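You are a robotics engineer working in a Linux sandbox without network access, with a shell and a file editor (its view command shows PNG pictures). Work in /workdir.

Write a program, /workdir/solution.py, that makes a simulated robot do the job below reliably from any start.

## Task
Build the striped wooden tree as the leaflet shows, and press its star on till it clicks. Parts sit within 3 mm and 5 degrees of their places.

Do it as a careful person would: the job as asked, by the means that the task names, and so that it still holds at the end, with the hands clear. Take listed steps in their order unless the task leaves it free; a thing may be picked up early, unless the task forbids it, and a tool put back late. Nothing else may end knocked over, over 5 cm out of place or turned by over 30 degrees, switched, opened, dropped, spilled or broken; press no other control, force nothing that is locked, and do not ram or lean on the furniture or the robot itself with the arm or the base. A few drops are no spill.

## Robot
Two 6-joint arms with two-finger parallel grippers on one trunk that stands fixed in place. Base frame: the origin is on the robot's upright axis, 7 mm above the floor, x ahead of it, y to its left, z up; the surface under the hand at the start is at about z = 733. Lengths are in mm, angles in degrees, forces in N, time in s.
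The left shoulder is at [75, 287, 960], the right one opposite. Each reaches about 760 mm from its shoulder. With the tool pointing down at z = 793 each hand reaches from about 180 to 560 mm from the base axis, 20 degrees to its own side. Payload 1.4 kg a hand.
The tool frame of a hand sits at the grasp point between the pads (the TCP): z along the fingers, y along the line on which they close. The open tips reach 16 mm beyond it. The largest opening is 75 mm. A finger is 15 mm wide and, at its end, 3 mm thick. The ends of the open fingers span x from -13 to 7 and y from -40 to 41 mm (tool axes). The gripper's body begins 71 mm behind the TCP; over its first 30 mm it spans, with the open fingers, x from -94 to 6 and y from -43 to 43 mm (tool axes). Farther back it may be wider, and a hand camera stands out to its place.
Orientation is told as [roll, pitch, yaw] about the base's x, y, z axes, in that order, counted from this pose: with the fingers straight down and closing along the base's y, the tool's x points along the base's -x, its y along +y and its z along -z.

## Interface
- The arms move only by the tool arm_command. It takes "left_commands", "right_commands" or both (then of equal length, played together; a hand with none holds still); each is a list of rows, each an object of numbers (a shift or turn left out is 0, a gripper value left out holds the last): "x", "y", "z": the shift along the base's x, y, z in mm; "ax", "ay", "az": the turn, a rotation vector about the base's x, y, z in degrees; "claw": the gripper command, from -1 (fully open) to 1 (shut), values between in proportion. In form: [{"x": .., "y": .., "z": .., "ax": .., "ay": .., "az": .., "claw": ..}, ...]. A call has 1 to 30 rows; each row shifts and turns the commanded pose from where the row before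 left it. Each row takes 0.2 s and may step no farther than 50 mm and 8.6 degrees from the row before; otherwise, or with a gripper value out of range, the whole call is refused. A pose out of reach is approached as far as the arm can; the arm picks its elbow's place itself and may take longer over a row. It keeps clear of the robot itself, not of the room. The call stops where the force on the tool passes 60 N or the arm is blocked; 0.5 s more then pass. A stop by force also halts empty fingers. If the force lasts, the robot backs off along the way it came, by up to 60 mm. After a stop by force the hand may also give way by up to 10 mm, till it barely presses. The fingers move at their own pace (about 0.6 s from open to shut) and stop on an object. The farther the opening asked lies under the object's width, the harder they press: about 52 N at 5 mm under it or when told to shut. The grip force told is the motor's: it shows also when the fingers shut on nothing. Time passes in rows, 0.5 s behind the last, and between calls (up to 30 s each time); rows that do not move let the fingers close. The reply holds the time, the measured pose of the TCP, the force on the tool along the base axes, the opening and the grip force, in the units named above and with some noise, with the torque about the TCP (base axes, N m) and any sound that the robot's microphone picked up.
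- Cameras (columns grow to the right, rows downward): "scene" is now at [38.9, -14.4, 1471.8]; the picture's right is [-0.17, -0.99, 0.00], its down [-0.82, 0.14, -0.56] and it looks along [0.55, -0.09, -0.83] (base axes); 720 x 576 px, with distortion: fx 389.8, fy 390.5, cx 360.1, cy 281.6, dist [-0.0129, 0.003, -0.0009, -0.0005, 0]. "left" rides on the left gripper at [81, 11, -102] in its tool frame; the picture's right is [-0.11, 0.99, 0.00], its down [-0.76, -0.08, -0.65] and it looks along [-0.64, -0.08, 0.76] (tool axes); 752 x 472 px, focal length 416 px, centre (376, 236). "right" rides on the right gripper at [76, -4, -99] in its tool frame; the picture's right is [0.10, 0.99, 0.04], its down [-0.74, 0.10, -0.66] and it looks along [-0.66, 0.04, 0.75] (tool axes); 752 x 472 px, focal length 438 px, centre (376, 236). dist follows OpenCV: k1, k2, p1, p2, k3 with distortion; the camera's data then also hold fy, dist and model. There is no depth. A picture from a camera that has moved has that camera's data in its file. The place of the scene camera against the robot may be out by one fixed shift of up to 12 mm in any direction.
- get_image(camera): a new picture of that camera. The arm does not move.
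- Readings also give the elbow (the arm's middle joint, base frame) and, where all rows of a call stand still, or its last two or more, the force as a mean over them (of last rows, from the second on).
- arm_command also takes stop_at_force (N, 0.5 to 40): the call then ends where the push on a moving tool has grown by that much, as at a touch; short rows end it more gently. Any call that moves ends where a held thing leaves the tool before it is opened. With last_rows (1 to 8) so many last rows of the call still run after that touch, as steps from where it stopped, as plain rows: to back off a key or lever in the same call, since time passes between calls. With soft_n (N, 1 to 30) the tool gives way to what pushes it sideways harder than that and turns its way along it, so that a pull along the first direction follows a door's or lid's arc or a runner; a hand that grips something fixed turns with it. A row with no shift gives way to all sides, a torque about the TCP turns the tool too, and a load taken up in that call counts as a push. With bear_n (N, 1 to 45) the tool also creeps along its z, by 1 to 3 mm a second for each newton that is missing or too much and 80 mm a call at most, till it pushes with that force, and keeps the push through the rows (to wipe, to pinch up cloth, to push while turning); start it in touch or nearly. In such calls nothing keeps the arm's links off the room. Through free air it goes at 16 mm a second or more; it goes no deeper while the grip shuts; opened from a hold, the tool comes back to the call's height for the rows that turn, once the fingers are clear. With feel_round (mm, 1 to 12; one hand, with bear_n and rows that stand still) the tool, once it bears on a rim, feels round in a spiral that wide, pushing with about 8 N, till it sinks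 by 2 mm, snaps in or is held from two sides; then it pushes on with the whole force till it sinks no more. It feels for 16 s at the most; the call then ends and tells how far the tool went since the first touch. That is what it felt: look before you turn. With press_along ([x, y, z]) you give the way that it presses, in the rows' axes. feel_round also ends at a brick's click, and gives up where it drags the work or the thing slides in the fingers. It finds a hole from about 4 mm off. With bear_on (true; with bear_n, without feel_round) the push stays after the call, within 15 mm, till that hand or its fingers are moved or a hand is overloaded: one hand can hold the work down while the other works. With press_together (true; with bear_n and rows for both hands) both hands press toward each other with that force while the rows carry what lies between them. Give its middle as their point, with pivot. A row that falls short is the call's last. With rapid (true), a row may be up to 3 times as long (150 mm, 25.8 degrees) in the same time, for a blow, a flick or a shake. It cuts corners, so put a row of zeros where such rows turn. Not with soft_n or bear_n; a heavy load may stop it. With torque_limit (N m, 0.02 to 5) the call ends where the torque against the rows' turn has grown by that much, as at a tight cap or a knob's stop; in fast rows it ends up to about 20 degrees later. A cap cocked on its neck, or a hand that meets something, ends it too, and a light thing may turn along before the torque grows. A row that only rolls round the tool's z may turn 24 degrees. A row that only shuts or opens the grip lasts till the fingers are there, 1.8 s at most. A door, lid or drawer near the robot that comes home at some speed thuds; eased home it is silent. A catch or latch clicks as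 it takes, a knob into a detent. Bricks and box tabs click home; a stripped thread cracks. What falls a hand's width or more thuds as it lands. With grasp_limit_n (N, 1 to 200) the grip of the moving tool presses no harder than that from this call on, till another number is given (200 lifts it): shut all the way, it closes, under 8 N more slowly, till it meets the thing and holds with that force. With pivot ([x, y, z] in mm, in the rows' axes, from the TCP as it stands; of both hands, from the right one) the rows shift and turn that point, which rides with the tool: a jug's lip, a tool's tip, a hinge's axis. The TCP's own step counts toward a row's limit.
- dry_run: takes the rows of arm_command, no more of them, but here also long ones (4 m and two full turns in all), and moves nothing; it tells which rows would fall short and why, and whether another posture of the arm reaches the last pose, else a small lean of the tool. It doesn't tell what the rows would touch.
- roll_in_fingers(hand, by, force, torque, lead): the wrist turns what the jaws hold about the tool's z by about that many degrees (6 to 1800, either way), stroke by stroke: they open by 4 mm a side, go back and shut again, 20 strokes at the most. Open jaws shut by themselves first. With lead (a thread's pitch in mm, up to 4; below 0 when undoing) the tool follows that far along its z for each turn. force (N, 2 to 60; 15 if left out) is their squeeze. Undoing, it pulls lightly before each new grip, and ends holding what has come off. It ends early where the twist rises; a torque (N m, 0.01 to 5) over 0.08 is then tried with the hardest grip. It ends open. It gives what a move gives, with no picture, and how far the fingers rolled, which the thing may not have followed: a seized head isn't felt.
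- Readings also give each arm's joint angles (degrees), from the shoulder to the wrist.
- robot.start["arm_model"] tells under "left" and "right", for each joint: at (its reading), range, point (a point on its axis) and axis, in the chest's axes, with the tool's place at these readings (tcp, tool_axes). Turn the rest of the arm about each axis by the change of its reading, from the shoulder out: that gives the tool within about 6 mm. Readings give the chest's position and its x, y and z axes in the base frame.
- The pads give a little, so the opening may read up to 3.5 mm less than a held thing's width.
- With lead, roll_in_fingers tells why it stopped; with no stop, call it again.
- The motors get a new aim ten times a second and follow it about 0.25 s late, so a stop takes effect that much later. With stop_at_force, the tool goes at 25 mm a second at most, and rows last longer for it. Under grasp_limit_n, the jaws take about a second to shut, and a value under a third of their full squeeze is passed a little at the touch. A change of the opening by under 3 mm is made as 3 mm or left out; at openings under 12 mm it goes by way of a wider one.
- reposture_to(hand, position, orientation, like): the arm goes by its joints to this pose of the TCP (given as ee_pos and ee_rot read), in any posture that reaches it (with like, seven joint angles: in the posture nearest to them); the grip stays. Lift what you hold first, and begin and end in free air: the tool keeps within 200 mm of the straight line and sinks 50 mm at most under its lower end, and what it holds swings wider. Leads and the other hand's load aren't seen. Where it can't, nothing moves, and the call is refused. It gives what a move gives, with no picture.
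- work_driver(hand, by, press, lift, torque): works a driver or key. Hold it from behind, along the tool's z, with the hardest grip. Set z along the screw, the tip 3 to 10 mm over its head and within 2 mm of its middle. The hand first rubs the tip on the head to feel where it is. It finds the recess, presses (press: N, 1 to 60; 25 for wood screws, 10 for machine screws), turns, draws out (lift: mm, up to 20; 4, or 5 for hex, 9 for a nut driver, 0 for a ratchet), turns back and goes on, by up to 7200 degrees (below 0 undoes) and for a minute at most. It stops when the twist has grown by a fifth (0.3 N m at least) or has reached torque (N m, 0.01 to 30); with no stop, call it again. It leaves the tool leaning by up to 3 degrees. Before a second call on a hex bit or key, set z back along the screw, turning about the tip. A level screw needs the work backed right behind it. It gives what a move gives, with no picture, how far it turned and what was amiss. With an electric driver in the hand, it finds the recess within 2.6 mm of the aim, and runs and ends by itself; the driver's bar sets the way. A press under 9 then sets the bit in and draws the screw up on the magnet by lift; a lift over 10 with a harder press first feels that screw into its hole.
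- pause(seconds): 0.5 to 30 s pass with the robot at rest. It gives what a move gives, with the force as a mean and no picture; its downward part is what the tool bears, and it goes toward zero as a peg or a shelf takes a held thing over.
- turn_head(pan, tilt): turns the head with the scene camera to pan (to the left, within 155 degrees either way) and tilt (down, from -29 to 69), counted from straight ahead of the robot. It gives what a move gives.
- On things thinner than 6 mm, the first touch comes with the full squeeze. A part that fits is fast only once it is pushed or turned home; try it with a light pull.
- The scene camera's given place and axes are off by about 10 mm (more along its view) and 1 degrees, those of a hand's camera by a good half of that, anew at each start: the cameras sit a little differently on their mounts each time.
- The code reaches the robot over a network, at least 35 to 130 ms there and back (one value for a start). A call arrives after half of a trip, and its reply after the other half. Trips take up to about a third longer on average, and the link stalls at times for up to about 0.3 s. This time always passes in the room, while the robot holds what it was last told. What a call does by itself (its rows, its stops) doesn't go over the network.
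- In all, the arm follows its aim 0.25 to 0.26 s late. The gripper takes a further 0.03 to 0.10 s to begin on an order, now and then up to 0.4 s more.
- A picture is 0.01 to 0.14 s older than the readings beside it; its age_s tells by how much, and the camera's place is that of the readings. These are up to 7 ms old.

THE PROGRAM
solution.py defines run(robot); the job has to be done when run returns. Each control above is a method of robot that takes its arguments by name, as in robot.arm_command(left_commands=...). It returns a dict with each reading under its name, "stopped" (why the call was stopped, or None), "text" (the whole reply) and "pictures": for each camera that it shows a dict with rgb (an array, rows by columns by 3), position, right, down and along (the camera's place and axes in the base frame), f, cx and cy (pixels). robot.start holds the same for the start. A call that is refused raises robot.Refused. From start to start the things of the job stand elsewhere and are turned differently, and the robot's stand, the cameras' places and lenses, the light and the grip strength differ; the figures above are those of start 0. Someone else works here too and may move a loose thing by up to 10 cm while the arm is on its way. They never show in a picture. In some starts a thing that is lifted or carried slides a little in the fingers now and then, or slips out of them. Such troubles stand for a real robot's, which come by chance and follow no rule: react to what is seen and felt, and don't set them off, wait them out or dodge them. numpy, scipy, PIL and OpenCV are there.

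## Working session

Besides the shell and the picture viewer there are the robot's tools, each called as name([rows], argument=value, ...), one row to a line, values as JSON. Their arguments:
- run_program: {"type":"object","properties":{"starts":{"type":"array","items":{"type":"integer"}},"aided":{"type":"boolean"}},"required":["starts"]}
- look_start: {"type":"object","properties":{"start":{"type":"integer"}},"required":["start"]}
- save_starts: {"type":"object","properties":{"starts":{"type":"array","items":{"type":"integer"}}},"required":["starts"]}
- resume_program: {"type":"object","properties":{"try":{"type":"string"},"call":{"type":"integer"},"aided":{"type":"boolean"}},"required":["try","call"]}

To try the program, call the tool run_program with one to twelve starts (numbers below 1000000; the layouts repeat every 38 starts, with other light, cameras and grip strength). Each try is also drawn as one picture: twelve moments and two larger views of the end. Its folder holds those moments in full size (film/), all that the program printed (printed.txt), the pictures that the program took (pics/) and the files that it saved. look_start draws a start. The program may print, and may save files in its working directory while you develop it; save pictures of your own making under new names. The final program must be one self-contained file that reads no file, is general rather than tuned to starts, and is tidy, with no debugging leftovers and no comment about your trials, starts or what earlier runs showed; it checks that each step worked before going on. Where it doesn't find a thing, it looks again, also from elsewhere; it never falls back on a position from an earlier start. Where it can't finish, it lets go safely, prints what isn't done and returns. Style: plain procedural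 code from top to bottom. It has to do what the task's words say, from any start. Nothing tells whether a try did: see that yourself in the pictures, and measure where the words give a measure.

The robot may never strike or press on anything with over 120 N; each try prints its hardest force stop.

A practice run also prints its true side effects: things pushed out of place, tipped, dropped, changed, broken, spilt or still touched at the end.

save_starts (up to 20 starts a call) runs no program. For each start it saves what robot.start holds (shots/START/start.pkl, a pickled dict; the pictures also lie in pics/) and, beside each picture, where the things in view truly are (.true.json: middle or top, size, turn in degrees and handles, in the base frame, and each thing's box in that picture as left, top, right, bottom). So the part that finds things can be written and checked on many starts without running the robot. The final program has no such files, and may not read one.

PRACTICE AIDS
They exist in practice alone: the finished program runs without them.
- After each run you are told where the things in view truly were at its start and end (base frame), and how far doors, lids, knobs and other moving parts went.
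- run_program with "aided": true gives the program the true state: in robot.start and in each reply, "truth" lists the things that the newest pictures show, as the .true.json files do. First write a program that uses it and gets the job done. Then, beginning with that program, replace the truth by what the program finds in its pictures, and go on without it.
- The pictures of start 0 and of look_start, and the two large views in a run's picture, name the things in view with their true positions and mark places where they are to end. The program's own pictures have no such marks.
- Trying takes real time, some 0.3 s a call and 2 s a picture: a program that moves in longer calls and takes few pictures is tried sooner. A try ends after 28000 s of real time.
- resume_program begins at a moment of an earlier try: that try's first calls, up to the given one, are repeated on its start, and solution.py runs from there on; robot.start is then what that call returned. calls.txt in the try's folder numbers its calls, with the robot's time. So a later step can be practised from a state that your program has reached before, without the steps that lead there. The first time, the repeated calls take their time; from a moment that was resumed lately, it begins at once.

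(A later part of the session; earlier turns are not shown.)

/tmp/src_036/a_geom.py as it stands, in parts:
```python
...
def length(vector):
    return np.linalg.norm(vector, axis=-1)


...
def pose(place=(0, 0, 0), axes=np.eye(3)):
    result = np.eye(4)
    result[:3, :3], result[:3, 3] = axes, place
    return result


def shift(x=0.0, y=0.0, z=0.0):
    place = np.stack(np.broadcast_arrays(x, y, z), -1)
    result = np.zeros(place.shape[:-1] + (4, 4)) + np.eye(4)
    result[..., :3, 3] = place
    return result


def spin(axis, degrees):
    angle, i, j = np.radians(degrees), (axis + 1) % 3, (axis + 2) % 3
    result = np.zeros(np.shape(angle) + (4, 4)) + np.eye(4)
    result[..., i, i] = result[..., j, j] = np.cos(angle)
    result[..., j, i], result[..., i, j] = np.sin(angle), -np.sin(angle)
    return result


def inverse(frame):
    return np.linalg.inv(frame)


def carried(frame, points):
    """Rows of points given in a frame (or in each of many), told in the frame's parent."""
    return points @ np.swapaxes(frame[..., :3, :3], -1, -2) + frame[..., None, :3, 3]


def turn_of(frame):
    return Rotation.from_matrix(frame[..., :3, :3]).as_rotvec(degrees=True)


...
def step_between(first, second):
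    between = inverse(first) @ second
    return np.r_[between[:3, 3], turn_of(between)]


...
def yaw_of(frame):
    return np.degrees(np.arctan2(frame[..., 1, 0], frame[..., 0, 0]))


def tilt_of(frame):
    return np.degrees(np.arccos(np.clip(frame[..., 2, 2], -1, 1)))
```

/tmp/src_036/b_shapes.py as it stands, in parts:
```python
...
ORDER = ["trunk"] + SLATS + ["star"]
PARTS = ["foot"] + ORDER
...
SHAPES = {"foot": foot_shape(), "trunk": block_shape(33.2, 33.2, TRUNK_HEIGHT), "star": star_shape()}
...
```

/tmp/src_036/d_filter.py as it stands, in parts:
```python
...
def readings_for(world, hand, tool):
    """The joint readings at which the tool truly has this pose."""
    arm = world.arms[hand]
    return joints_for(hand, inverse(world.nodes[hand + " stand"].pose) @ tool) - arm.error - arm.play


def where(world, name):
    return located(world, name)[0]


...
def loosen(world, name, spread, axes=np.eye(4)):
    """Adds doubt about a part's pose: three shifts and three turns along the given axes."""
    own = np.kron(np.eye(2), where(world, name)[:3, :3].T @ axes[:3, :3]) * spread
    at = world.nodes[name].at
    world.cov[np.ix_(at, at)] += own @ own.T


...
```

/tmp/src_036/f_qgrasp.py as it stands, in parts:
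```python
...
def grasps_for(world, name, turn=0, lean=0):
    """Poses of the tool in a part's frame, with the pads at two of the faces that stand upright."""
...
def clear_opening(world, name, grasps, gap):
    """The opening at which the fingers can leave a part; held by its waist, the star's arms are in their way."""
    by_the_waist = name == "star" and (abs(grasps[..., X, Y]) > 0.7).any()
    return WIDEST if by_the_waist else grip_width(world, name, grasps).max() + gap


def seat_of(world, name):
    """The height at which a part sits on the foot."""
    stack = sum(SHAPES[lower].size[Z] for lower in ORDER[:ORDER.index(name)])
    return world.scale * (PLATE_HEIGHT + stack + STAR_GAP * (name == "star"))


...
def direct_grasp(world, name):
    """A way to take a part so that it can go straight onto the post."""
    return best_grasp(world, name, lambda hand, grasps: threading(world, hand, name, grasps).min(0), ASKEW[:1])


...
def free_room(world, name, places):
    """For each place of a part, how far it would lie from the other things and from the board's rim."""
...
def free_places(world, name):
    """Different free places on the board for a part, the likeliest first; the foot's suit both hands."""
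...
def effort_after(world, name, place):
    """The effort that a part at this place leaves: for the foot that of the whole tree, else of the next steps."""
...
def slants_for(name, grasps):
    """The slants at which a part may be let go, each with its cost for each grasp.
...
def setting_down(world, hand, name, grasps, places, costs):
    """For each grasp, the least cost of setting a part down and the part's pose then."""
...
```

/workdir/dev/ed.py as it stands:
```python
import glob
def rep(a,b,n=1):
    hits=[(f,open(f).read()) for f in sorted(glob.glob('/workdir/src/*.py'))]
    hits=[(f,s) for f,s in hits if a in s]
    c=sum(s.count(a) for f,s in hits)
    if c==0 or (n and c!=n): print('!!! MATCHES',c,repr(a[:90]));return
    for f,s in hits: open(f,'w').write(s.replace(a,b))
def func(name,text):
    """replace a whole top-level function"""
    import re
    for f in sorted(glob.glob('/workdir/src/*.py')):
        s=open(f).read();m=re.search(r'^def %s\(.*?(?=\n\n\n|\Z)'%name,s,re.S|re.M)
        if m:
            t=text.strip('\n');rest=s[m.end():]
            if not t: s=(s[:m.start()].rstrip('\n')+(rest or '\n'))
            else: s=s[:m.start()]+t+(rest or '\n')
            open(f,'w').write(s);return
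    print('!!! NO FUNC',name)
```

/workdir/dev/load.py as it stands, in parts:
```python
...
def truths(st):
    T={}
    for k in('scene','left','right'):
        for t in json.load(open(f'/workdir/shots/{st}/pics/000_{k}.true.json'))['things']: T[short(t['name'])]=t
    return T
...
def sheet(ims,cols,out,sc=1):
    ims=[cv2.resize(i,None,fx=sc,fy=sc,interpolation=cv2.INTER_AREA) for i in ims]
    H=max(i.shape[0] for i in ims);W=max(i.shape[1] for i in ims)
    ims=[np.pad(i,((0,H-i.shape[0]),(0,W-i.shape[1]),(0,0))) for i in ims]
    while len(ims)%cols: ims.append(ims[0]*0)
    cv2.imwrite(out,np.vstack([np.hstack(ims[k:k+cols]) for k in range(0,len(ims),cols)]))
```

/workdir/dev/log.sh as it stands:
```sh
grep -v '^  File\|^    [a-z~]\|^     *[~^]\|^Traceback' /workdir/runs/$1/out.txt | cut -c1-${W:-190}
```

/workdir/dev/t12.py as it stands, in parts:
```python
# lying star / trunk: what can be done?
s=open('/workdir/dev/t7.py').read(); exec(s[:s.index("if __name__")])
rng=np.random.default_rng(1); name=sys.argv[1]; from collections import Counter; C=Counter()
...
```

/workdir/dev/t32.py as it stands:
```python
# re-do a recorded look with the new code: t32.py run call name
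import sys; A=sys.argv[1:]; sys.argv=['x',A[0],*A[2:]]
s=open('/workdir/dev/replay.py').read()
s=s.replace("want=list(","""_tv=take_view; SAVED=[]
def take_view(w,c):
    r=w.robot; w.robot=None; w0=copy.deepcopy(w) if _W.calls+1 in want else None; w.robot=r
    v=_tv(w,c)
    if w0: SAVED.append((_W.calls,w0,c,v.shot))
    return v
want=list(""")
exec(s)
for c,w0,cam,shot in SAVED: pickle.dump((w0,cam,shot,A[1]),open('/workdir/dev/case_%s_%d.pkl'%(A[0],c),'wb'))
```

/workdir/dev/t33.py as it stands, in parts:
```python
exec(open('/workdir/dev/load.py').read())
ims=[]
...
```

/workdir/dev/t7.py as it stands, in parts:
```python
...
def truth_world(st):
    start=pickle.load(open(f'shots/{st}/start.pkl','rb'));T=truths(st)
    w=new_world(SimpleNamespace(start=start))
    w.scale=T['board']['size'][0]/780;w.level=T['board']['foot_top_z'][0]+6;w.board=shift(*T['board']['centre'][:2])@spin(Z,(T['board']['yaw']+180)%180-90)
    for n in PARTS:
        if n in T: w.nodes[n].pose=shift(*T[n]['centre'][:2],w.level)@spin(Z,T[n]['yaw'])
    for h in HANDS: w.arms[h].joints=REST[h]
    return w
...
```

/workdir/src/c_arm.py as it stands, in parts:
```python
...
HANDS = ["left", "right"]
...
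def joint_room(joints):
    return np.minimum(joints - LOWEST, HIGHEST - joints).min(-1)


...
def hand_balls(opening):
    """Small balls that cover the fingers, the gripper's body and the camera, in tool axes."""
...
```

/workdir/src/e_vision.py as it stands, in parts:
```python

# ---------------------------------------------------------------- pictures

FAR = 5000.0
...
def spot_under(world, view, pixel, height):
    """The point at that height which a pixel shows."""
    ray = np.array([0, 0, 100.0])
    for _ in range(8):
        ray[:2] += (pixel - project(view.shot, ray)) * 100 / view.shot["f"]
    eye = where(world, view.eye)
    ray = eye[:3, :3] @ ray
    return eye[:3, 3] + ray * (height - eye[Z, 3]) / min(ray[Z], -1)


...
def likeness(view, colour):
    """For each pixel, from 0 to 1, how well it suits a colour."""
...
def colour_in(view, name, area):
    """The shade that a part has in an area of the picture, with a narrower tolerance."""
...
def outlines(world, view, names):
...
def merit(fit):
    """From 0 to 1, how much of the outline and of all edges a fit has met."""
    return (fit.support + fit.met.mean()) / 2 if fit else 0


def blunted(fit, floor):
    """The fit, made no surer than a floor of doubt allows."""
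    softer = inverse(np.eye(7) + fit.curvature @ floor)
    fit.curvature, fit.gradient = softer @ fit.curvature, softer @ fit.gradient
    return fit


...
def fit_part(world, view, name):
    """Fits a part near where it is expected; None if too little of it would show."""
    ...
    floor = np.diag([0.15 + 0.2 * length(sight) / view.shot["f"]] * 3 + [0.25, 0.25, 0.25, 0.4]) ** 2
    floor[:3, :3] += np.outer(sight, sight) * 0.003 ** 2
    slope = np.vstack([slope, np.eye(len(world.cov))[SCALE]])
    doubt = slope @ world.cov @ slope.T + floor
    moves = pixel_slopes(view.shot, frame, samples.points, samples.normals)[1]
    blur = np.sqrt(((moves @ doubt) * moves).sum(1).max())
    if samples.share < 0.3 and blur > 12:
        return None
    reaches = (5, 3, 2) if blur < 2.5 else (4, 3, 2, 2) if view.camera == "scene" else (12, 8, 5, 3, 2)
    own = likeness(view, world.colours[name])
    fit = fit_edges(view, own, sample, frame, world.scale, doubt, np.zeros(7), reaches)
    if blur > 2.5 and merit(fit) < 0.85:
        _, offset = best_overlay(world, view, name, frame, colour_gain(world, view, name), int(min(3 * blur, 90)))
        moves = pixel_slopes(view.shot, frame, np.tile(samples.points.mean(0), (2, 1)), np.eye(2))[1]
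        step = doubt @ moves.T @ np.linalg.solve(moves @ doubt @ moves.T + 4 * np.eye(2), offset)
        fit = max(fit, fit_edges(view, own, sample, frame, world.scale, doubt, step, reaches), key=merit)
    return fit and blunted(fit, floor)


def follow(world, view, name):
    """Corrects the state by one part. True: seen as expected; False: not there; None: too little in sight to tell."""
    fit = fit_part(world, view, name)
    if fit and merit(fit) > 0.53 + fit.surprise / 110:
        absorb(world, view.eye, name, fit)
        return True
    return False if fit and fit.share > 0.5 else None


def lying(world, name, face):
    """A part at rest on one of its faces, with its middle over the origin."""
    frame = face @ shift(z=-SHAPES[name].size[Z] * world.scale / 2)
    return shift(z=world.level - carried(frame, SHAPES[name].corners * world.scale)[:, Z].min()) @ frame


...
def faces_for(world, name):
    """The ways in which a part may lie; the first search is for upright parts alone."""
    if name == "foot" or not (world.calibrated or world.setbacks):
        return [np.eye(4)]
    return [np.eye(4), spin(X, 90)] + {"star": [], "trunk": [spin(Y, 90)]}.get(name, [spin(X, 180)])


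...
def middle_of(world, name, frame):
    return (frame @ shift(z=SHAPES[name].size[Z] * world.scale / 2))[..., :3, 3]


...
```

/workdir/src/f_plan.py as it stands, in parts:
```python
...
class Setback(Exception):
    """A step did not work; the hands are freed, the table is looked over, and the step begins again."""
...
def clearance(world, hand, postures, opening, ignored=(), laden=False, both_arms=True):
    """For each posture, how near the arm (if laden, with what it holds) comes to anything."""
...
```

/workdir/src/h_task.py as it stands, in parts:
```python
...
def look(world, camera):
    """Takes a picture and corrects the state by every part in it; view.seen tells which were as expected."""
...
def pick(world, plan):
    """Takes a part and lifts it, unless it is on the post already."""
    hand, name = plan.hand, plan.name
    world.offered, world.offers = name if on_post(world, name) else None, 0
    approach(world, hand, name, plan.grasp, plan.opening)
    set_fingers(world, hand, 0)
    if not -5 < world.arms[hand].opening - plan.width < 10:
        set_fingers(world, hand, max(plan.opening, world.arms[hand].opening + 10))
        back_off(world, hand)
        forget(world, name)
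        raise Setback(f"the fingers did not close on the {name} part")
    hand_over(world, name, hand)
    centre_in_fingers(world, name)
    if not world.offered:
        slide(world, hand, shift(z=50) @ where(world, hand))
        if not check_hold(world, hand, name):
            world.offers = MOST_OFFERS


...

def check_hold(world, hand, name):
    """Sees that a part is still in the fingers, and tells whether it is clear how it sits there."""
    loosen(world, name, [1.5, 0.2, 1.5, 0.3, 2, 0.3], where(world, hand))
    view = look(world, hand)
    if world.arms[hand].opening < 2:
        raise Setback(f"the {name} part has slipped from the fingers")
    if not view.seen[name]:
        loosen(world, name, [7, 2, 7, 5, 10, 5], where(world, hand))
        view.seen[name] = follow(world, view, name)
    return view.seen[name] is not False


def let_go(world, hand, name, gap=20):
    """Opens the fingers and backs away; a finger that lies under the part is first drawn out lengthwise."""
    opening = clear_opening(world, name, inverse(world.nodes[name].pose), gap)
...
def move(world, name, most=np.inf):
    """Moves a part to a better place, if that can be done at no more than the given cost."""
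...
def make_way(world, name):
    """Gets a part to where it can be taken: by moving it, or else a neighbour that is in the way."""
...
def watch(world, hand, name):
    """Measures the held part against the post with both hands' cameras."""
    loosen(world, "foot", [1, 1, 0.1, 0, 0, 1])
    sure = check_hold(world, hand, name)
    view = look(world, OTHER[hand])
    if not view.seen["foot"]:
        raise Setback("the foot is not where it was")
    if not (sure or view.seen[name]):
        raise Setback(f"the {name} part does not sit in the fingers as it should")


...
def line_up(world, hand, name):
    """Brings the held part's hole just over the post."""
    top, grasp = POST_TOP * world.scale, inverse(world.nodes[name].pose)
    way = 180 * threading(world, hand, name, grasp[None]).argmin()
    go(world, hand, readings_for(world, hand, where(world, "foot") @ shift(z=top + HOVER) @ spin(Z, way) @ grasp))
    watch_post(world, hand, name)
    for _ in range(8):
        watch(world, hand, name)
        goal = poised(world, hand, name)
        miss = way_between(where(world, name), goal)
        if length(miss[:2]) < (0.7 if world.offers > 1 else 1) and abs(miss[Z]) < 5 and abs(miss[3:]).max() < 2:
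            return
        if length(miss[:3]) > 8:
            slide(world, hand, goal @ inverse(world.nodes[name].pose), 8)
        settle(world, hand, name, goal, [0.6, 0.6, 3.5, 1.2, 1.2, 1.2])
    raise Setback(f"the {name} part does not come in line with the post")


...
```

```bash
cd /workdir && W=150 sh dev/log.sh 036_start307 | awk '$1>=84 && $1<=108 || $1>140 && $1<187' | grep -E "look|fingers|SETB|put_down"; python dev/t32.py 036_start307 trunk 113 114 118 132
```

```text
  88   158   look left 9 trunk:0.60/15 inhand [11.4 -0.1 22.8] post [-0.9 -1.  10.9 -1.  -1.   0.4]
  89   158   look right 8 trunk:1.00/21 inhand [11.4 -0.  25.7] post [-1.1 -1.4  7.4 -1.5 -0.7  0.5]
  93   163   look left 8 !trunk:0.67/24 inhand [11.4 -0.  25.7] post [ 0.1  0.   9.1 -1.2 -1.2  0.5]
  94   163   look right 7 !trunk:0.32/11 inhand [10.6  0.1 15.9] post [-5.9 -1.8 16.5 -6.2 15.7  0.9]
 106   181   look left 7 trunk:0.60/11 inhand [11.5 -0.1 19.2] post [ 1.8  1.6  8.5  0.3 -5.3 -0.5]
 107   181   look right 7 !trunk:0.39/6 inhand [11.5 -0.1 19.2] post [ 1.7  1.5  8.4  0.3 -5.3 -0.4]
 143   232 look scene 9  inhand [11.7 -0.2 20.2] post [ 0.2  0.6  5.7 -1.3 -3.8 -0.4]
 146   240   look left 8 trunk:0.65/2 inhand [11.8 -0.1 21.1] post [ 0.8  0.2 31.3  0.3 -1.6 -0.7]
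 147   240   look right 6 !trunk:0.63/16 inhand [11.8 -0.1 21.1] post [ 0.8  0.  31.3  0.3 -1.6 -0.4]
 153   248   look left 8 trunk:0.75/12 inhand [12.   0.  23.8] post [ 1.7  0.5  5.   0.5 -6.4 -0.5]
 154   248   look right 7 trunk:1.00/18 inhand [11.8  0.1 26.8] post [  3.8   1.5   3.2   3.  -10.9  -0.4]
 161   256   look left 9 trunk:0.94/3 inhand [11.8  0.1 26. ] post [ 0.4 -0.2 10.5 -0.5 -3.5 -0.5]
 162   256   look right 7 trunk:1.00/3 inhand [11.8  0.2 26.9] post [-0.1 -0.5  9.3 -0.9 -3.  -0.5]
 164   258   look left 9 trunk:0.90/4 inhand [11.6  0.2 26.5] post [ 0.5  1.7  8.4  0.3 -4.6 -0.5]
 165   258   look right 7 trunk:1.00/6 inhand [11.7  0.2 27.1] post [-0.4  1.2  7.2 -0.9 -2.9 -0.4]
 171   264   look left 8 !trunk:0.17/19 inhand [11.7  0.2 27.1] post [-0.7  0.4  6.  -1.4 -2.5 -0.5]
 172   264   look right 6 !trunk:0.39/14 inhand [10.9 -0.3 17.3] post [-6.3 -2.9 13.3 -9.6 12.   0.3]
 183   280   look left 6 trunk:0.61/9 inhand [11.6 -0.2 20. ] post [ 2.   2.5  7.8 -0.1 -5.3 -0.3]
 184   280   look right 6 !trunk:0.48/14 inhand [11.6 -0.2 20. ] post [ 1.9  2.4  7.8 -0.1 -5.3 -0.2]
```

View /workdir/dev/a.png

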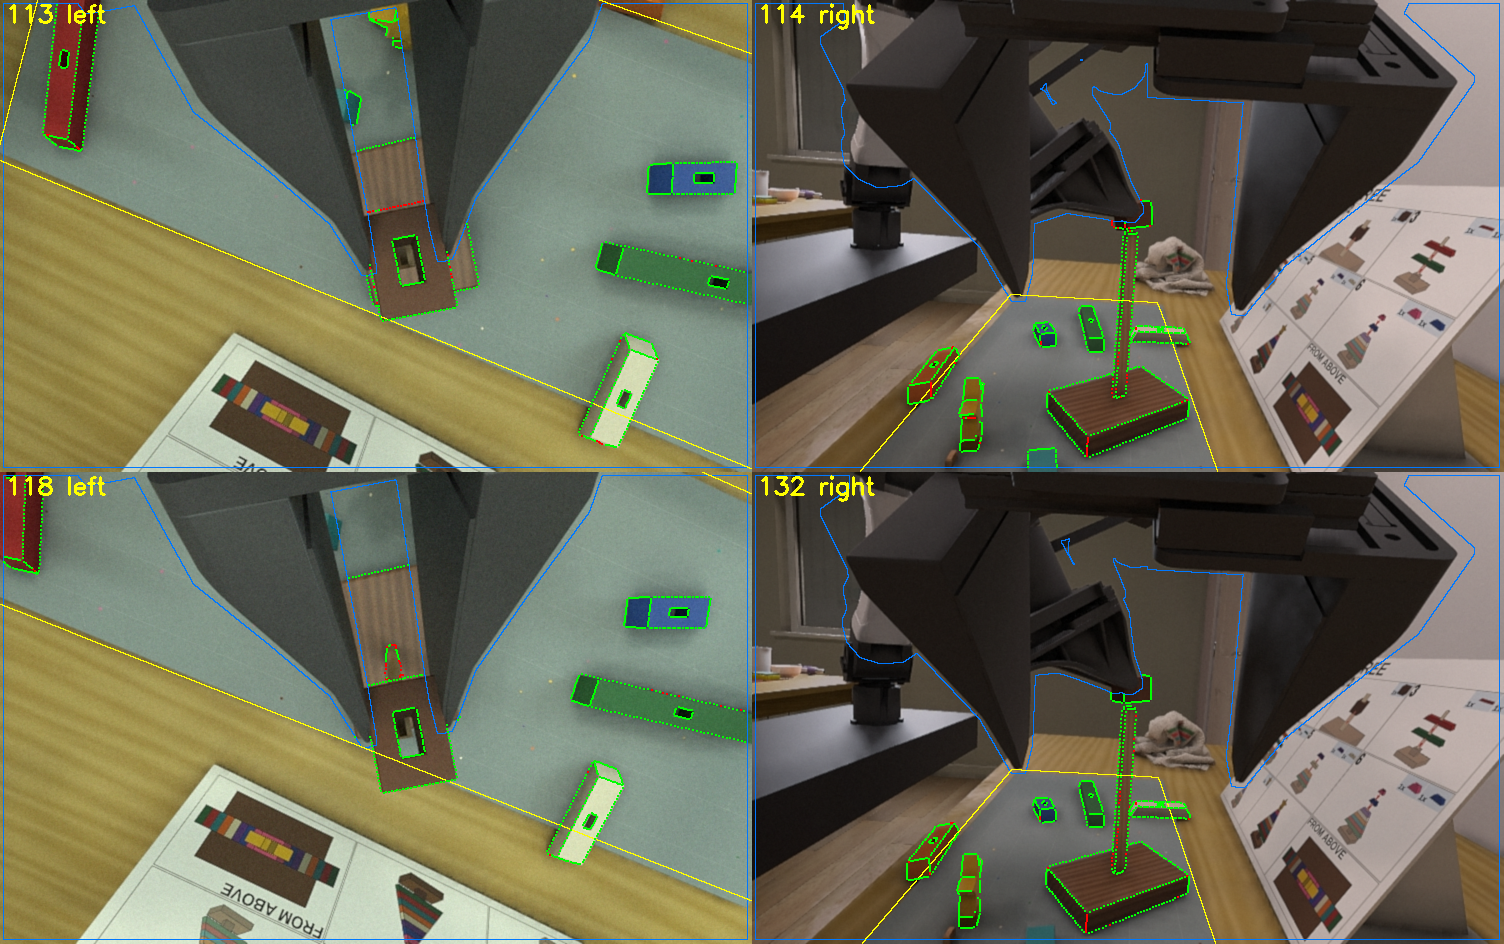

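```bash
cd /workdir && python dev/t32.py 036_start307 trunk 88 93 135 171; cat > dev/t34.py <<'E'
exec(open('/workdir/dev/load.py').read())
ims=[]
_fe=fit_edges
def fit_edges(*a):
    r=_fe(*a); 
    if ON: print('   ',a[-1],a[-2][:6],r and (r.step,np.array([merit(r),r.support,r.surprise])))
    return r
_f=find_edges
def find_edges(v,own,s,reach):
    r=_f(v,own,s,reach); 
    if ON: FE.append((s.pixels,*r))
    return r
for c in sys.argv[2:]:
    ON=0;FE=[]
    w,cam,shot,n=pickle.load(open('/workdir/dev/case_%s_%s.pkl'%(sys.argv[1],c),'rb')); w.robot=SimpleNamespace(get_image=lambda camera:{'pictures':{cam:shot}})
    v=take_view(w,cam); ON=1; print(c,w.colours[n],colour_in(v,n,(outlines(w,v,[n])>0)&(v.cover==FAR))); f=fit_part(w,v,n)
    c0=FE[0][0].mean(0);k=2.2
    M=np.c_[np.eye(2)*k,190-k*c0]
    a=cv2.warpAffine(v.shot['rgb'][...,::-1].copy(),M,(380,380),flags=cv2.INTER_CUBIC)
    b=cv2.warpAffine(np.uint8(255*likeness(v,w.colours[n]))[...,None].repeat(3,2),M,(380,380))
    for p,q,t in zip(*FE[0]):
        cv2.circle(a,tuple(np.int32(k*(p-c0)+190).tolist()),1,(255,255,0),-1); cv2.circle(a,tuple(np.int32(k*(q-c0)+190).tolist()),1,(0,255*t,255*(1-t)),-1)
    ims.append(np.vstack([a[::-1,::-1],b[::-1,::-1]]))
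sheet(ims,4,'/workdir/dev/a.png')
E
python dev/t34.py 036_start307 88 93 135 171
```

```text
88 (np.float32(14.287338), 15.142857142857142, np.float32(0.41166213)) (np.float32(16.468292), 15.142857142857142, np.float32(0.4100699))
    (12, 8, 5, 3, 2) [0. 0. 0. 0. 0. 0.] (array([ 0.88, -0.01,  4.95, -0.72, -1.1 ,  0.67,  0.42]), array([ 0.67,  0.57, 14.21]))
    (12, 8, 5, 3, 2) [ 1.36 -0.36  0.57  0.3   1.09  0.03] (array([ 0.86, -0.01,  4.96, -0.74, -1.06,  0.67,  0.42]), array([ 0.67,  0.58, 14.21]))Traceback (most recent call last):
  File "/workdir/dev/t34.py", line 22, in <module>
    cv2.circle(a,tuple(np.int32(k*(p-c0)+190).tolist()),1,(255,255,0),-1); cv2.circle(a,tuple(np.int32(k*(q-c0)+190).tolist()),1,(0,255*t,255*(1-t)),-1)
                                                                           ~~~~~~~~~~^^^^^^^^^^^^^^^^^^^^^^^^^^^^^^^^^^^^^^^^^^^^^^^^^^^^^^^^^^^^^^^^^^^
cv2.error: OpenCV(4.12.0) :-1: error: (-5:Bad argument) in function 'circle'
> Overload resolution failed:
>  - Scalar value for argument 'color' is not numeric
>  - Scalar value for argument 'color' is not numeric
```

View /workdir/dev/a.png

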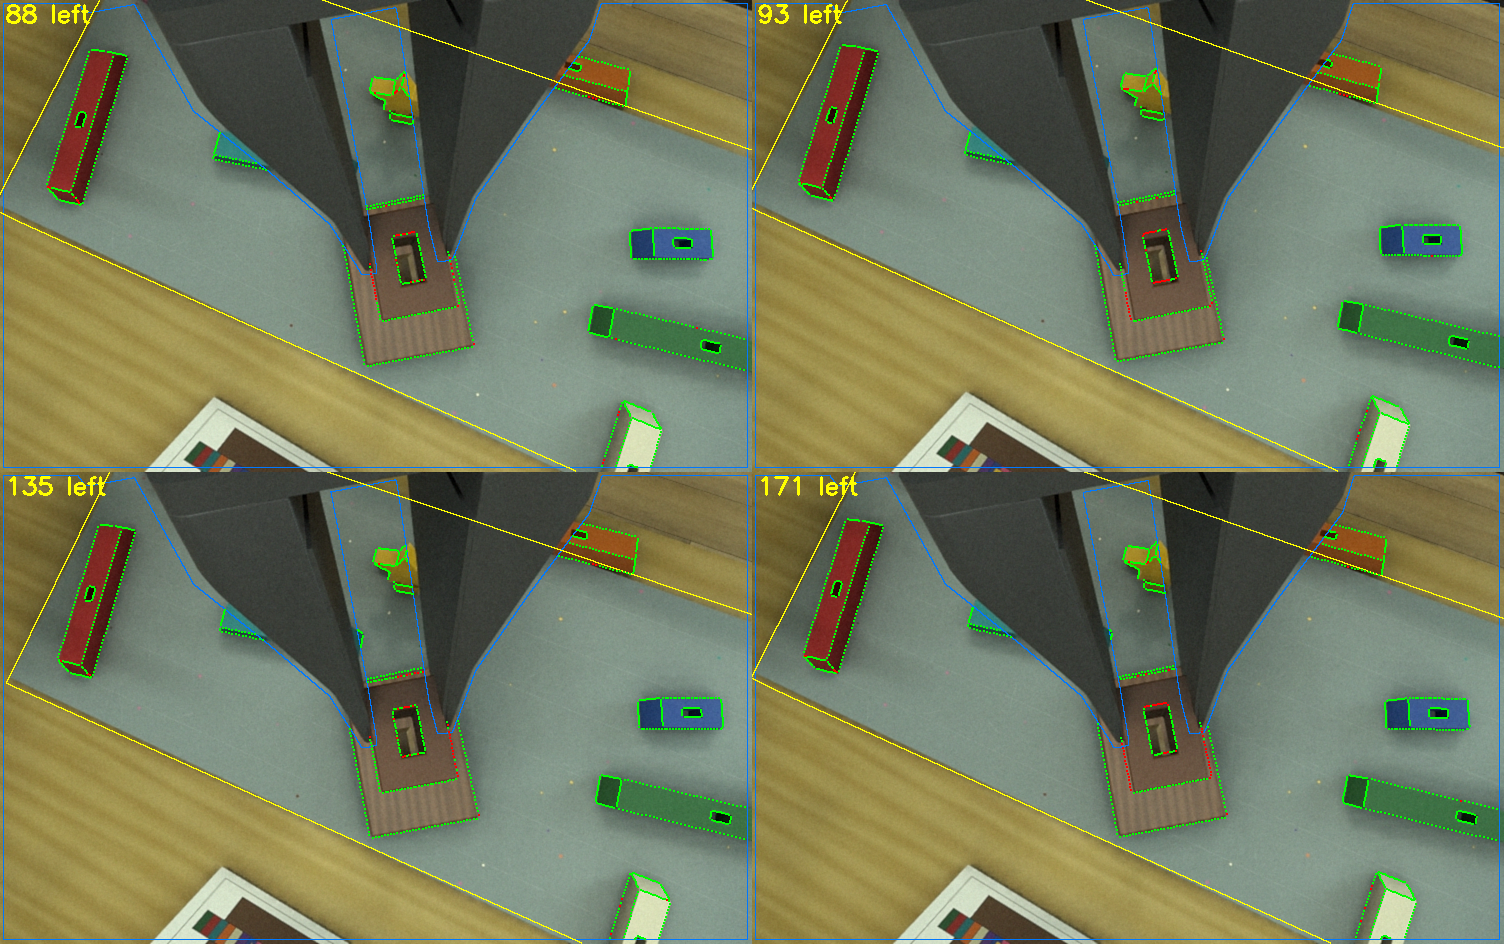

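```bash
cd /workdir && cat > /tmp/e5.py <<'E'
exec(open('/workdir/dev/ed.py').read())
rep('''    reaches = (5, 3, 2) if blur < 2.5 else (4, 3, 2, 2) if view.camera == "scene" else (12, 8, 5, 3, 2)
''','''    narrow = (5, 3, 2)
    reaches = narrow if blur < 2.5 else (4, 3, 2, 2) if view.camera == "scene" else (12, 8, *narrow)
''')
rep('''    if blur > 2.5 and merit(fit) < 0.85:
''','''    if blur > 2.5 and credit(fit) < 0.83:
''')
rep('''        fit = max(fit, fit_edges(view, own, sample, frame, world.scale, doubt, step, reaches), key=merit)
''','''        fit = max(fit, fit_edges(view, own, sample, frame, world.scale, doubt, step, reaches),
                  fit_edges(view, own, sample, frame, world.scale, doubt, np.zeros(7), narrow), key=credit)
''')
rep('''def blunted(''','''def credit(fit):
    """A fit's merit, less the more it departs from what was expected."""
    return merit(fit) - fit.surprise / 110 if fit else -np.inf


def blunted(''')
rep('''    if fit and merit(fit) > 0.53 + fit.surprise / 110:
''','''    if credit(fit) > 0.53:
''')
func('check_hold','''def check_hold(world, hand, name):
    """Sees that a part is still in the fingers, and tells whether it is clear how it sits there."""
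    loosen(world, name, [1.5, 0.2, 1.5, 0.3, 2, 0.3], where(world, hand))
    view = look(world, hand)
    if world.arms[hand].opening < 2:
        raise Setback(f"the {name} part has slipped from the fingers")
    return view.seen[name] or follow_slid(world, view, hand, name) is not False


def follow_slid(world, view, hand, name):
    """Finds a held part again that may have slid in the fingers."""
    loosen(world, name, [7, 2, 7, 5, 10, 5], where(world, hand))
    return follow(world, view, name)
''')
rep('''    if not (sure or view.seen[name]):
''','''    if view.seen[name] is False:
        view.seen[name] = follow_slid(world, view, hand, name)
    if not (sure or view.seen[name]):
''')
rep('''    for _ in range(8):
        watch(world, hand, name)
''','''    for leeway in np.linspace(1, 1.6, 8):
        watch(world, hand, name)
''')
rep('''        if length(miss[:2]) < (0.7 if world.offers > 1 else 1) and abs(miss[Z]) < 5 and abs(miss[3:]).max() < 2:
''','''        if max(length(miss[:2]) / (0.7 if world.offers > 1 else 1), abs(miss[Z]) / 5, *abs(miss[3:]) / 2) < leeway:
''')
E
python /tmp/e5.py; sed -i 's/(0,255\*t,255\*(1-t))/(0,255*float(t),255*(1-float(t)))/' dev/t34.py; python dev/t34.py 036_start307 88 93 135 171 | cut -c1-170; grep -h "inhand" runs/03[16]_*/out.txt | grep -v scene | python -c "
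import sys,re,collections
c=collections.Counter()
for l in sys.stdin:
    m=re.findall(r'(!?)(\w+):([\d.]+)/(\d+)',l)
    ok=[x for x in m if not x[0]]
    c['ok' if ok else 'bad '+' '.join(x[1] for x in m)]+=1
print(c)"
```

```text
88 (np.float32(14.287338), 15.142857142857142, np.float32(0.41166213)) (np.float32(16.468292), 15.142857142857142, np.float32(0.4100699))
    (12, 8, 5, 3, 2) [0. 0. 0. 0. 0. 0.] (array([ 0.88, -0.01,  4.95, -0.72, -1.1 ,  0.67,  0.42]), array([ 0.67,  0.57, 14.21]))
    (12, 8, 5, 3, 2) [ 1.36 -0.36  0.57  0.3   1.09  0.03] (array([ 0.86, -0.01,  4.96, -0.74, -1.06,  0.67,  0.42]), array([ 0.67,  0.58, 14.21]))
    (5, 3, 2) [0. 0. 0. 0. 0. 0.] (array([-0.64,  0.09,  1.66, -0.13,  1.39, -0.29,  0.15]), array([0.93, 0.93, 2.23]))
93 (np.float32(14.287338), 15.142857142857142, np.float32(0.41166213)) (np.float32(15.4077), 15.142857142857142, np.float32(0.4127658))
    (12, 8, 5, 3, 2) [0. 0. 0. 0. 0. 0.] (array([ 1.49,  0.3 ,  6.82, -0.46, -3.21, -0.12,  0.59]), array([ 0.67,  0.6 , 24.45]))
    (12, 8, 5, 3, 2) [ 1.54 -0.39  0.58  0.32  1.23  0.04] (array([ 1.44,  0.31,  6.79, -0.44, -3.05, -0.14,  0.59]), array([ 0.71,  0.67, 24.05]))
    (5, 3, 2) [0. 0. 0. 0. 0. 0.] (array([-2.12, -0.04,  0.98, -0.26,  3.53, -0.18,  0.1 ]), array([0.73, 0.63, 5.2 ]))
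135 (np.float32(14.287338), 15.142857142857142, np.float32(0.41166213)) (np.float32(15.804131), 15.142857142857142, np.float32(0.41151574))
    (12, 8, 5, 3, 2) [0. 0. 0. 0. 0. 0.] (array([ 3.1 ,  0.13,  3.7 ,  0.  , -7.2 ,  0.19,  0.36]), array([ 0.64,  0.54, 21.77]))
    (12, 8, 5, 3, 2) [ 1.31  0.18 -0.19 -0.15  0.99 -0.  ] (array([ 3.1 ,  0.13,  3.71, -0.  , -7.19,  0.19,  0.36]), array([ 0.64,  0.54, 21.75]))
    (5, 3, 2) [0. 0. 0. 0. 0. 0.] (array([ 2.59,  0.16,  2.77,  0.21, -6.32, -0.13,  0.27]), array([ 0.69,  0.59, 15.05]))
171 (np.float32(14.287338), 15.142857142857142, np.float32(0.41166213)) (np.float32(15.296127), 15.142857142857142, np.float32(0.41437006))
    (12, 8, 5, 3, 2) [0. 0. 0. 0. 0. 0.] (array([ 1.43,  0.3 ,  5.82, -0.29, -2.36,  0.52,  0.51]), array([ 0.42,  0.17, 18.59]))
    (12, 8, 5, 3, 2) [ 1.51 -0.44  0.68  0.34  1.22  0.04] (array([ 1.37,  0.28,  5.8 , -0.33, -2.2 ,  0.52,  0.51]), array([ 0.42,  0.17, 18.31]))
    (5, 3, 2) [0. 0. 0. 0. 0. 0.] (array([-0.8 ,  0.04,  1.4 , -0.18,  1.7 , -0.11,  0.13]), array([0.92, 0.92, 1.87]))
Counter({'ok': 1605, 'bad trunk': 15, 'bad orange': 2, 'bad pink': 1, 'bad purple': 1, 'bad cream': 1, 'bad foot trunk': 1})
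```

```bash
cd /workdir && cat > /tmp/e6.py <<'E'
exec(open('/workdir/dev/ed.py').read())
rep('''    narrow = (5, 3, 2)
    reaches = narrow if blur < 2.5 else (4, 3, 2, 2) if view.camera == "scene" else (12, 8, *narrow)
''','''    reaches = (5, 3, 2) if blur < 2.5 else (4, 3, 2, 2) if view.camera == "scene" else (12, 8, 5, 3, 2)
''')
rep('np.zeros(7), narrow)','np.zeros(7), (3, 3, 2))')
E
python /tmp/e6.py; python dev/t34.py 036_start307 88 93 135 171 | cut -c1-170 | grep "(3, 3"; cat dev/x_drop.py; cat dev/t7.py; ls dev
```

```text
    (3, 3, 2) [0. 0. 0. 0. 0. 0.] (array([-0.49,  0.1 ,  1.75, -0.13,  0.95, -0.26,  0.16]), array([0.93, 0.93, 2.04]))
    (3, 3, 2) [0. 0. 0. 0. 0. 0.] (array([-2.45, -0.08,  0.72, -0.26,  4.48, -0.18,  0.08]), array([0.7 , 0.6 , 7.28]))
    (3, 3, 2) [0. 0. 0. 0. 0. 0.] (array([-0.56,  0.07,  1.67, -0.03,  1.24, -0.18,  0.15]), array([0.93, 0.91, 1.87]))
    (3, 3, 2) [0. 0. 0. 0. 0. 0.] (array([-0.79,  0.04,  1.4 , -0.18,  1.68, -0.1 ,  0.13]), array([0.93, 0.93, 1.84]))
# drops the trunk and the star first, then runs the whole job
_adv = advance
_done = set()
def advance(w, name):
    if name in ('trunk', 'star') and name not in _done and name not in w.missing and w.stand is not None and not any(riders(w, x) for x in HANDS):
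        _done.add(name)
        rng = np.random.default_rng(int(abs(w.robot.start['left_ee_pos'][0]) * 10))
        plan = best_grasp(w, name, lambda h, g: abs(g[:, X, Z]) * 10, ASKEW[:1])
        if plan:
            pick(w, plan); h = plan.hand; g = inverse(w.nodes[name].pose)
            P = np.array([p @ shift(z=42) @ spin(Z, way) @ spin(X, r) @ g for p in free_places(w, name) for way in (0, 180) for r in (66, -66)])
            J = readings_for(w, h, P); c = cramp(w, h, J, 40, 5, 30, ignored=[name]) + rng.random(len(P)) * 2
            if np.isfinite(c.min()):
                go(w, h, J[c.argmin()]); let_go(w, h, name, 16); forget(w, name); _say('=== DROPPED', name)
            return
    return _adv(w, name)
exec(open('/workdir/dev/load.py').read())
def truth_world(st):
    start=pickle.load(open(f'shots/{st}/start.pkl','rb'));T=truths(st)
    w=new_world(SimpleNamespace(start=start))
    w.scale=T['board']['size'][0]/780;w.level=T['board']['foot_top_z'][0]+6;w.board=shift(*T['board']['centre'][:2])@spin(Z,(T['board']['yaw']+180)%180-90)
    for n in PARTS:
        if n in T: w.nodes[n].pose=shift(*T[n]['centre'][:2],w.level)@spin(Z,T[n]['yaw'])
    for h in HANDS: w.arms[h].joints=REST[h]
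    return w
if __name__=='__main__':
  for st in list(map(int,sys.argv[1:])) or [s for s in range(38) if "board" in truths(s)]:
    if 'board' not in truths(st): continue
    w=truth_world(st);t0=time.time()
    if 'foot' not in known_parts(w): continue
    w.peg=inverse(w.board)@where(w,'star') if 'star' in known_parts(w) else None;now=effort_after(w,'foot',where(w,'foot'))
    P=places_for(w,'foot');g=moving_grasp(w,'foot',P)
    msg='%2d now %3.0f '%(st,now)
    if g and g.cost<now:
        S=setting_down(w,g.hand,'foot',g.grasp[None],*P)[1]
        msg+='->%3.0f (%3.0f,%3.0f,%3.0f)g%2.0f'%(g.cost,*S[0][:2,3],yaw_of(S[0]),free_room(w,'foot',S[:1])[0][0]);w.nodes['foot'].pose=S[0]
    else: msg+='stay' if g else 'STUCK'
    for n in ORDER:
        if n in known_parts(w):
            g=direct_grasp(w,n)
            if g is None:
                P=places_for(w,n);g=moving_grasp(w,n,P)
                msg+=' %s(%.0f,%.0f,%.0f)'%(n,*where(w,n)[:2,3],yaw_of(where(w,n)))+(':%.0f t%.0f l%.0f'%(g.cost,np.degrees(np.arcsin(abs(g.grasp[:2,1]).min())),np.degrees(np.arcsin(g.grasp[2,1]))) if g else ':***')
            elif (fall:=lowest_hold(w,g.hand,n,g.grasp)-seat_of(w,n))>30 or n=='trunk': msg+=' [%s t%.0f f%.0f]'%(n,np.degrees(np.arcsin(-g.grasp[2,0])),fall)
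        w.nodes[n].parent='foot';w.nodes[n].pose=shift(z=seat_of(w,n))
    print(msg,'%.0fs'%(time.time()-t0),flush=True)
a.png
aims.py
arm.py
b.png
ba.py
c.png
c1.py
case_031_start299_190.pkl
case_036_start307_113.pkl
case_036_start307_114.pkl
case_036_start307_118.pkl
case_036_start307_132.pkl
case_036_start307_135.pkl
case_036_start307_171.pkl
case_036_start307_88.pkl
case_036_start307_93.pkl
case_036_start327_499.pkl
case_036_start327_502.pkl
case_036_start334_230.pkl
case_036_start334_233.pkl
case_036_start334_243.pkl
case_036_start334_298.pkl
col0.py
col1.py
crop.py
ed.py
fing.py
fing2.py
fits.py
hook.py
joints.py
joints2.py
k0.py
k1.py
kin.py
lib0.py
lib1.py
load.py
log.sh
m0.png
m12.png
m24.png
m36.png
mk.sh
mont.py
pp2.pkl
pp7.pkl
pp9.pkl
probe.py
raw.py
replay.py
replay.txt
shapes0.py
startcams.pkl
sum.sh
survey.py
t1.py
t10.py
t11.py
t12.py
t13.py
t14.py
t15.py
t16.py
t17.py
t18.py
t19.py
t2.py
t20.py
t21.py
t22.py
t23.py
t24.py
t25.py
t26.py
t27.py
t28.py
t29.py
t3.py
t30.py
t31.py
t32.py
t33.py
t34.py
t4.py
t5.py
t6.py
t7.py
t9.py
trace.py
tt2.pkl
tt7.pkl
tt9.pkl
vis0.py
w262.pkl
w327.pkl
x_cam.py
x_drop.py
x_press.py
x_resync.py
x_wig.py
```

```bash
cd /workdir && nproc && cat > dev/t35.py <<'E'
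import os; os.environ['OMP_NUM_THREADS']=os.environ['OPENBLAS_NUM_THREADS']='1'
__name__='x'
exec(open('/workdir/dev/t7.py').read())
LOG=[]
def pick(w,plan):
    g=grasps_for(w,plan.name); i=np.argmin([abs(step_between(x,plan.grasp)*[3,3,1,1,1,1]).sum() for x in g])
    PL.append(plan)
PL=[]
_bg=best_grasp
def put_down(w,hand,name,places):
    G=grasps_for(w,name); d=np.array([length(step_between(x,PL[-1].grasp)) for x in G])
    c,P=setting_down(w,hand,name,G,*places); i=np.argmin(np.where(np.isfinite(c),d,np.inf)); p=P[i]
    faces=[np.eye(4),spin(X,90),spin(X,-90),spin(X,180),spin(Y,90),spin(Y,-90)]
    base=shift(*middle_of(w,name,p)[:2])@spin(Z,yaw_of(p))
    f=min(faces,key=lambda f:length(turn_of(inverse(base@f)@p)))
    if name=='trunk' and f[2,2]<-.5: f=np.eye(4)
    w.nodes[name].pose=base@lying(w,name,f); LOG.append('move-%s%.0f'%(name,tilt_of(f)))
def approach(*a): pass
def back_off(*a): pass
WAY=[]
def slide(w,h,t,s=0,start=None):
    if start is not None: WAY.append((t-start)[:3,3])
def forget(w,n): w.nodes[n].pose=pose(WAY[-1]*.7)@w.nodes[n].pose; LOG.append('drag')
seed=int(sys.argv[1]); rng=np.random.default_rng(seed); t0=time.time()
sts=[s for s in range(76) if all(k in truths(s) for k in PARTS+['board'])]
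while time.time()-t0<float(sys.argv[2]):
    st=rng.choice(sts); w0=truth_world(st); w0.robot=None; w0.reply=None; w0.peg=inverse(w0.board)@where(w0,'star')
    try: move(w0,'foot',effort_after(w0,'foot',where(w0,'foot'))-10)
    except Setback: continue
    for rep in range(10):
        w=copy.deepcopy(w0); k=rng.integers(10); n=ORDER[k]; LOG.clear()
        for m in ORDER[:k]: w.nodes[m].parent='foot'; w.nodes[m].pose=shift(z=seat_of(w,m))
        kind=rng.choice(['shift','drop']); f=0
        if kind=='shift' and n=='star': continue
        for _ in range(100):
            a=rng.uniform(0,7); d=np.array([np.cos(a),np.sin(a)])
            if kind=='shift': p=shift(*d*rng.uniform(40,100))@where(w,n)
            else:
                w.calibrated=True; F=faces_for(w,n); f=rng.integers(1,len(F)); u=rng.random()
                p=shift(*(u*where(w,n)+(1-u)*where(w,'foot'))[:2,3]+d*rng.uniform(0,80))@spin(Z,rng.uniform(0,360))@lying(w,n,F[f])
            g,rim=free_room(w,n,p[None])
            if g[0]>3 and (inverse(w.board)@p)[0,3]>-175 and carried(inverse(w.board)@p,SHAPES[n].corners)[:,0].max()<225: break
        else: continue
        w.nodes[n].pose=p; ok=False
        for it in range(8):
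            if direct_grasp(w,n): ok=True;break
            try: make_way(w,n)
            except Setback as e: LOG.append('STUCK');break
        print('ok ' if ok else 'BAD',kind,f,st,n,p[:2,3].round(),round(float(yaw_of(p))),'foot',where(w,'foot')[:2,3].round(),'gap%.0f'%g[0],*LOG,flush=True)
        if not ok: pickle.dump((w,n),open('/workdir/dev/bad_%d_%s_%d.pkl'%(st,n,p[0,3]),'wb'))
E
rm -f dev/bad_*; for i in 1 2 3 4; do python dev/t35.py $i 420 > /tmp/mc$i.txt 2>&1 & done; wait; cat /tmp/mc?.txt | awk '{print $1,$2,$3}' | sort | uniq -c; grep -h BAD /tmp/mc?.txt | cut -c1-170; grep -h drag /tmp/mc?.txt | grep -c ^ok
```

```text
2
     22 BAD drop 2
     49 ok drop 1
      5 ok drop 2
     56 ok shift 0
BAD drop 2 35 cream [559. 229.] 152 foot [410.  30.] gap145 drag drag drag drag drag drag drag drag
BAD drop 2 35 red [453. 193.] 163 foot [410.  30.] gap25 drag drag drag drag drag drag drag drag
BAD drop 2 35 green [ 452. -128.] -58 foot [410.  30.] gap6 drag drag drag drag drag drag drag drag
BAD drop 2 35 pink [ 364. -233.] -65 foot [410.  30.] gap52 drag drag drag drag drag drag drag drag
BAD drop 2 36 pink [484. -89.] -112 foot [480.  70.] gap91 drag drag drag drag drag drag drag drag
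BAD drop 2 58 pink [676. -68.] 57 foot [460.  70.] gap172 drag drag drag drag drag drag drag drag
BAD drop 2 64 red [ 233. -252.] 115 foot [ 510. -110.] gap55 drag drag drag drag drag drag drag drag
BAD drop 2 64 cream [ 538. -174.] 179 foot [ 510. -110.] gap7 drag drag drag drag drag drag drag drag
BAD drop 2 65 red [ 532. -266.] -66 foot [370. -20.] gap15 drag move-purple0 drag drag drag drag drag drag
BAD drop 2 30 orange [359. 288.] 47 foot [430. 120.] gap65 drag drag drag drag drag drag drag drag
BAD drop 2 30 pink [447. -75.] 59 foot [430. 120.] gap107 drag drag drag drag drag drag drag drag
BAD drop 2 30 red [312. 387.] -134 foot [430. 120.] gap27 drag drag drag drag drag drag drag drag
BAD drop 2 62 purple [ 363. -119.] 70 foot [430. -20.] gap15 drag drag drag drag drag drag drag drag
BAD drop 2 14 teal [ 394. -306.] 10 foot [470.  20.] gap73 drag drag drag drag drag drag drag drag
BAD drop 2 55 orange [345.  64.] 101 foot [460.  70.] gap31 drag drag drag drag drag drag drag drag
BAD drop 2 55 green [459. 286.] 162 foot [460.  70.] gap67 drag drag drag drag drag drag drag drag
BAD drop 2 55 purple [ 476. -192.] 121 foot [460.  70.] gap108 drag drag drag drag drag drag drag drag
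BAD drop 2 56 blue [269. -73.] -15 foot [407. -42.] gap40 drag drag drag drag drag drag drag drag
BAD drop 2 56 cream [514.  32.] 177 foot [407. -42.] gap20 drag drag drag drag drag drag drag drag
BAD drop 2 47 orange [375. 187.] -137 foot [450.  70.] gap76 drag drag drag drag drag drag drag drag
BAD drop 2 47 teal [ 558. -199.] -87 foot [450.  70.] gap78 drag drag drag drag drag drag drag drag
BAD drop 2 47 orange [266. 248.] 26 foot [450.  70.] gap28 drag drag drag drag drag drag drag drag
2
```

```bash
cd /workdir; grep -h "ok  drop 2" /tmp/mc?.txt; cat > /tmp/t.py <<'E'
exec(open('/workdir/dev/load.py').read())
for f in sorted(glob.glob('/workdir/dev/bad_*'))[::3]:
    w,n=pickle.load(open(f,'rb')); G=grasps_for(w,n); P=free_places(w,n)
    for hand in HANDS:
        T=np.concatenate([p@spin(Z,way)@shift(z=-w.level)@lying(w,n,s)@G for p in P for way in (0,180) for s,e in slants_for(n,G)])
        op=clear_opening(w,n,G,6); b=hand_balls(op)
        h=(carried(T,b[:,:3])[...,2]-b[:,3]-w.level)[:,b[:,2]<-20].min(1)
        q=readings_for(w,hand,T); jr=joint_room(q)
        cl=clearance(w,hand,q,op,ignored=[n,'table'],both_arms=False)
        print(f[13:],round(w.scale,3),hand,len(T),'h',h.max().round(1),(h>6).sum(),'jr',(jr>4).sum(),'cl',cl.max().round(1),(cl>3).sum(),'jr&cl',((jr>4)&(cl>3)).sum(), h[(jr>4)&(cl>3)].max(initial=-99).round(1))
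E
python /tmp/t.py
```

```text
ok  drop 2 35 trunk [439. -50.] 29 foot [410.  30.] gap22 move-trunk0
ok  drop 2 58 trunk [379.  24.] -96 foot [460.  70.] gap18 move-trunk0
ok  drop 2 64 trunk [395. -55.] 147 foot [ 510. -110.] gap49 move-trunk0
ok  drop 2 56 trunk [349.  29.] 155 foot [407. -42.] gap38
ok  drop 2 47 trunk [356. 105.] 137 foot [450.  70.] gap37
bad_14_teal_394.pkl 1.008 left 5600 h 4.0 0 jr 1168 cl 29.5 926 jr&cl 22 3.3
bad_14_teal_394.pkl 1.008 right 5600 h 4.0 0 jr 1466 cl 26.0 1086 jr&cl 330 4.0
bad_30_red_312.pkl 0.983 left 5600 h 3.9 0 jr 1802 cl 14.3 296 jr&cl 166 3.9
bad_30_red_312.pkl 0.983 right 5600 h 3.9 0 jr 1286 cl 22.9 526 jr&cl 174 3.9
bad_35_pink_363.pkl 1.003 left 5600 h 4.0 0 jr 1300 cl 27.1 484 jr&cl 64 3.3
bad_35_pink_363.pkl 1.003 right 5600 h 4.0 0 jr 1646 cl 17.1 1386 jr&cl 534 4.0
bad_47_orange_265.pkl 1.003 left 5600 h 4.0 0 jr 1416 cl 13.9 186 jr&cl 92 4.0
bad_47_orange_265.pkl 1.003 right 5600 h 4.0 0 jr 1338 cl 24.4 532 jr&cl 56 3.3
bad_55_green_459.pkl 0.954 left 5600 h 3.7 0 jr 1462 cl 12.0 346 jr&cl 134 3.7
bad_55_green_459.pkl 0.954 right 5600 h 3.7 0 jr 1492 cl 26.3 624 jr&cl 64 3.7
bad_56_blue_268.pkl 0.965 left 5600 h 3.7 0 jr 1452 cl 13.2 358 jr&cl 178 3.7
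bad_56_blue_268.pkl 0.965 right 5600 h 3.7 0 jr 1776 cl 23.8 718 jr&cl 256 3.7
bad_62_purple_362.pkl 0.982 left 5600 h 3.9 0 jr 1398 cl 23.0 614 jr&cl 168 3.9
bad_62_purple_362.pkl 0.982 right 5600 h 3.9 0 jr 1808 cl 24.0 462 jr&cl 284 3.9
bad_65_red_531.pkl 0.972 left 5600 h 3.8 0 jr 1376 cl 15.1 228 jr&cl 62 3.8
bad_65_red_531.pkl 0.972 right 5600 h 3.8 0 jr 1576 cl 18.4 540 jr&cl 156 3.8
```

```bash
cd /workdir && grep -l "DROPPED\|FLIP" runs/*/out.txt; grep -H -E "search (left|right) \w+ True.*, 1[67][0-9]\)" runs/*/out.txt | cut -c1-140 | head -20; for r in $(ls -d runs/0[123]*_* | awk -F_ '!s[$1]++'); do echo $r $(grep -h "heights\[" $r/solution.py | cut -c1-110); done
```

```text
runs/024_start19/out.txt
runs/024_start22/out.txt
runs/024_start3/out.txt
runs/024_start9/out.txt
runs/025_start13/out.txt
runs/025_start22/out.txt
runs/025_start3/out.txt
runs/025_start5/out.txt
runs/025_start7/out.txt
runs/026_start195/out.txt
runs/026_start197/out.txt
runs/026_start199/out.txt
runs/026_start201/out.txt
runs/026_start203/out.txt
runs/026_start212/out.txt
runs/025_start5/out.txt:  76   156    search right pink True (array([294.6, -20.4, 764.3]), 146, 165)
runs/026_start199/out.txt: 501   890  search left blue True (array([439.1, -81.6, 761.1]), 125, 179)
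runs/026_start199/out.txt: 582  1061  search left blue True (array([437.9, -82.1, 760.5]), 127, 178)
runs/031_start298/out.txt: 452   822    search right pink True (array([ 183.9, -239.4,  754.2]), 3, 161)
runs/031_start299/out.txt: 190   358  search right teal True (array([ 446.7, -381.8,  767.5]), 171, 179)
runs/010_start2
runs/011_start1
runs/012_start8
runs/013_start17
runs/014_start17
runs/015_start18
runs/016_start18
runs/017_start31
runs/018_start14
runs/021_start14
runs/022_start0
runs/023_start6
runs/024_start11
runs/025_start13
runs/026_start195
runs/027_start6
runs/028_start229 costs = np.where(heights[:, balls[:, Z] < -20].min(1) > 6, 0, np.inf)
runs/029_start230 costs = np.where(heights[:, balls[:, Z] < -20].min(1) > 6, 0, np.inf)
runs/030_start256 costs = np.where(heights[:, balls[:, Z] < -20].min(1) > 6, 0, np.inf)
runs/031_start269 costs = np.where(heights[:, balls[:, Z] < -20].min(1) > 6, 0, np.inf)
runs/032_start289 costs = np.where(heights[:, balls[:, Z] < -20].min(1) > 6, 0, np.inf)
runs/033_start289 costs = np.where(heights[:, balls[:, Z] < -20].min(1) > 6, 0, np.inf)
runs/034_start289 costs = np.where(heights[:, balls[:, Z] < -20].min(1) > 6, 0, np.inf)
runs/035_start289 costs = np.where(heights[:, balls[:, Z] < -20].min(1) > 6, 0, np.inf)
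runs/036_start306 costs = np.where(heights[:, balls[:, Z] < -20].min(1) > 6, 0, np.inf)
```

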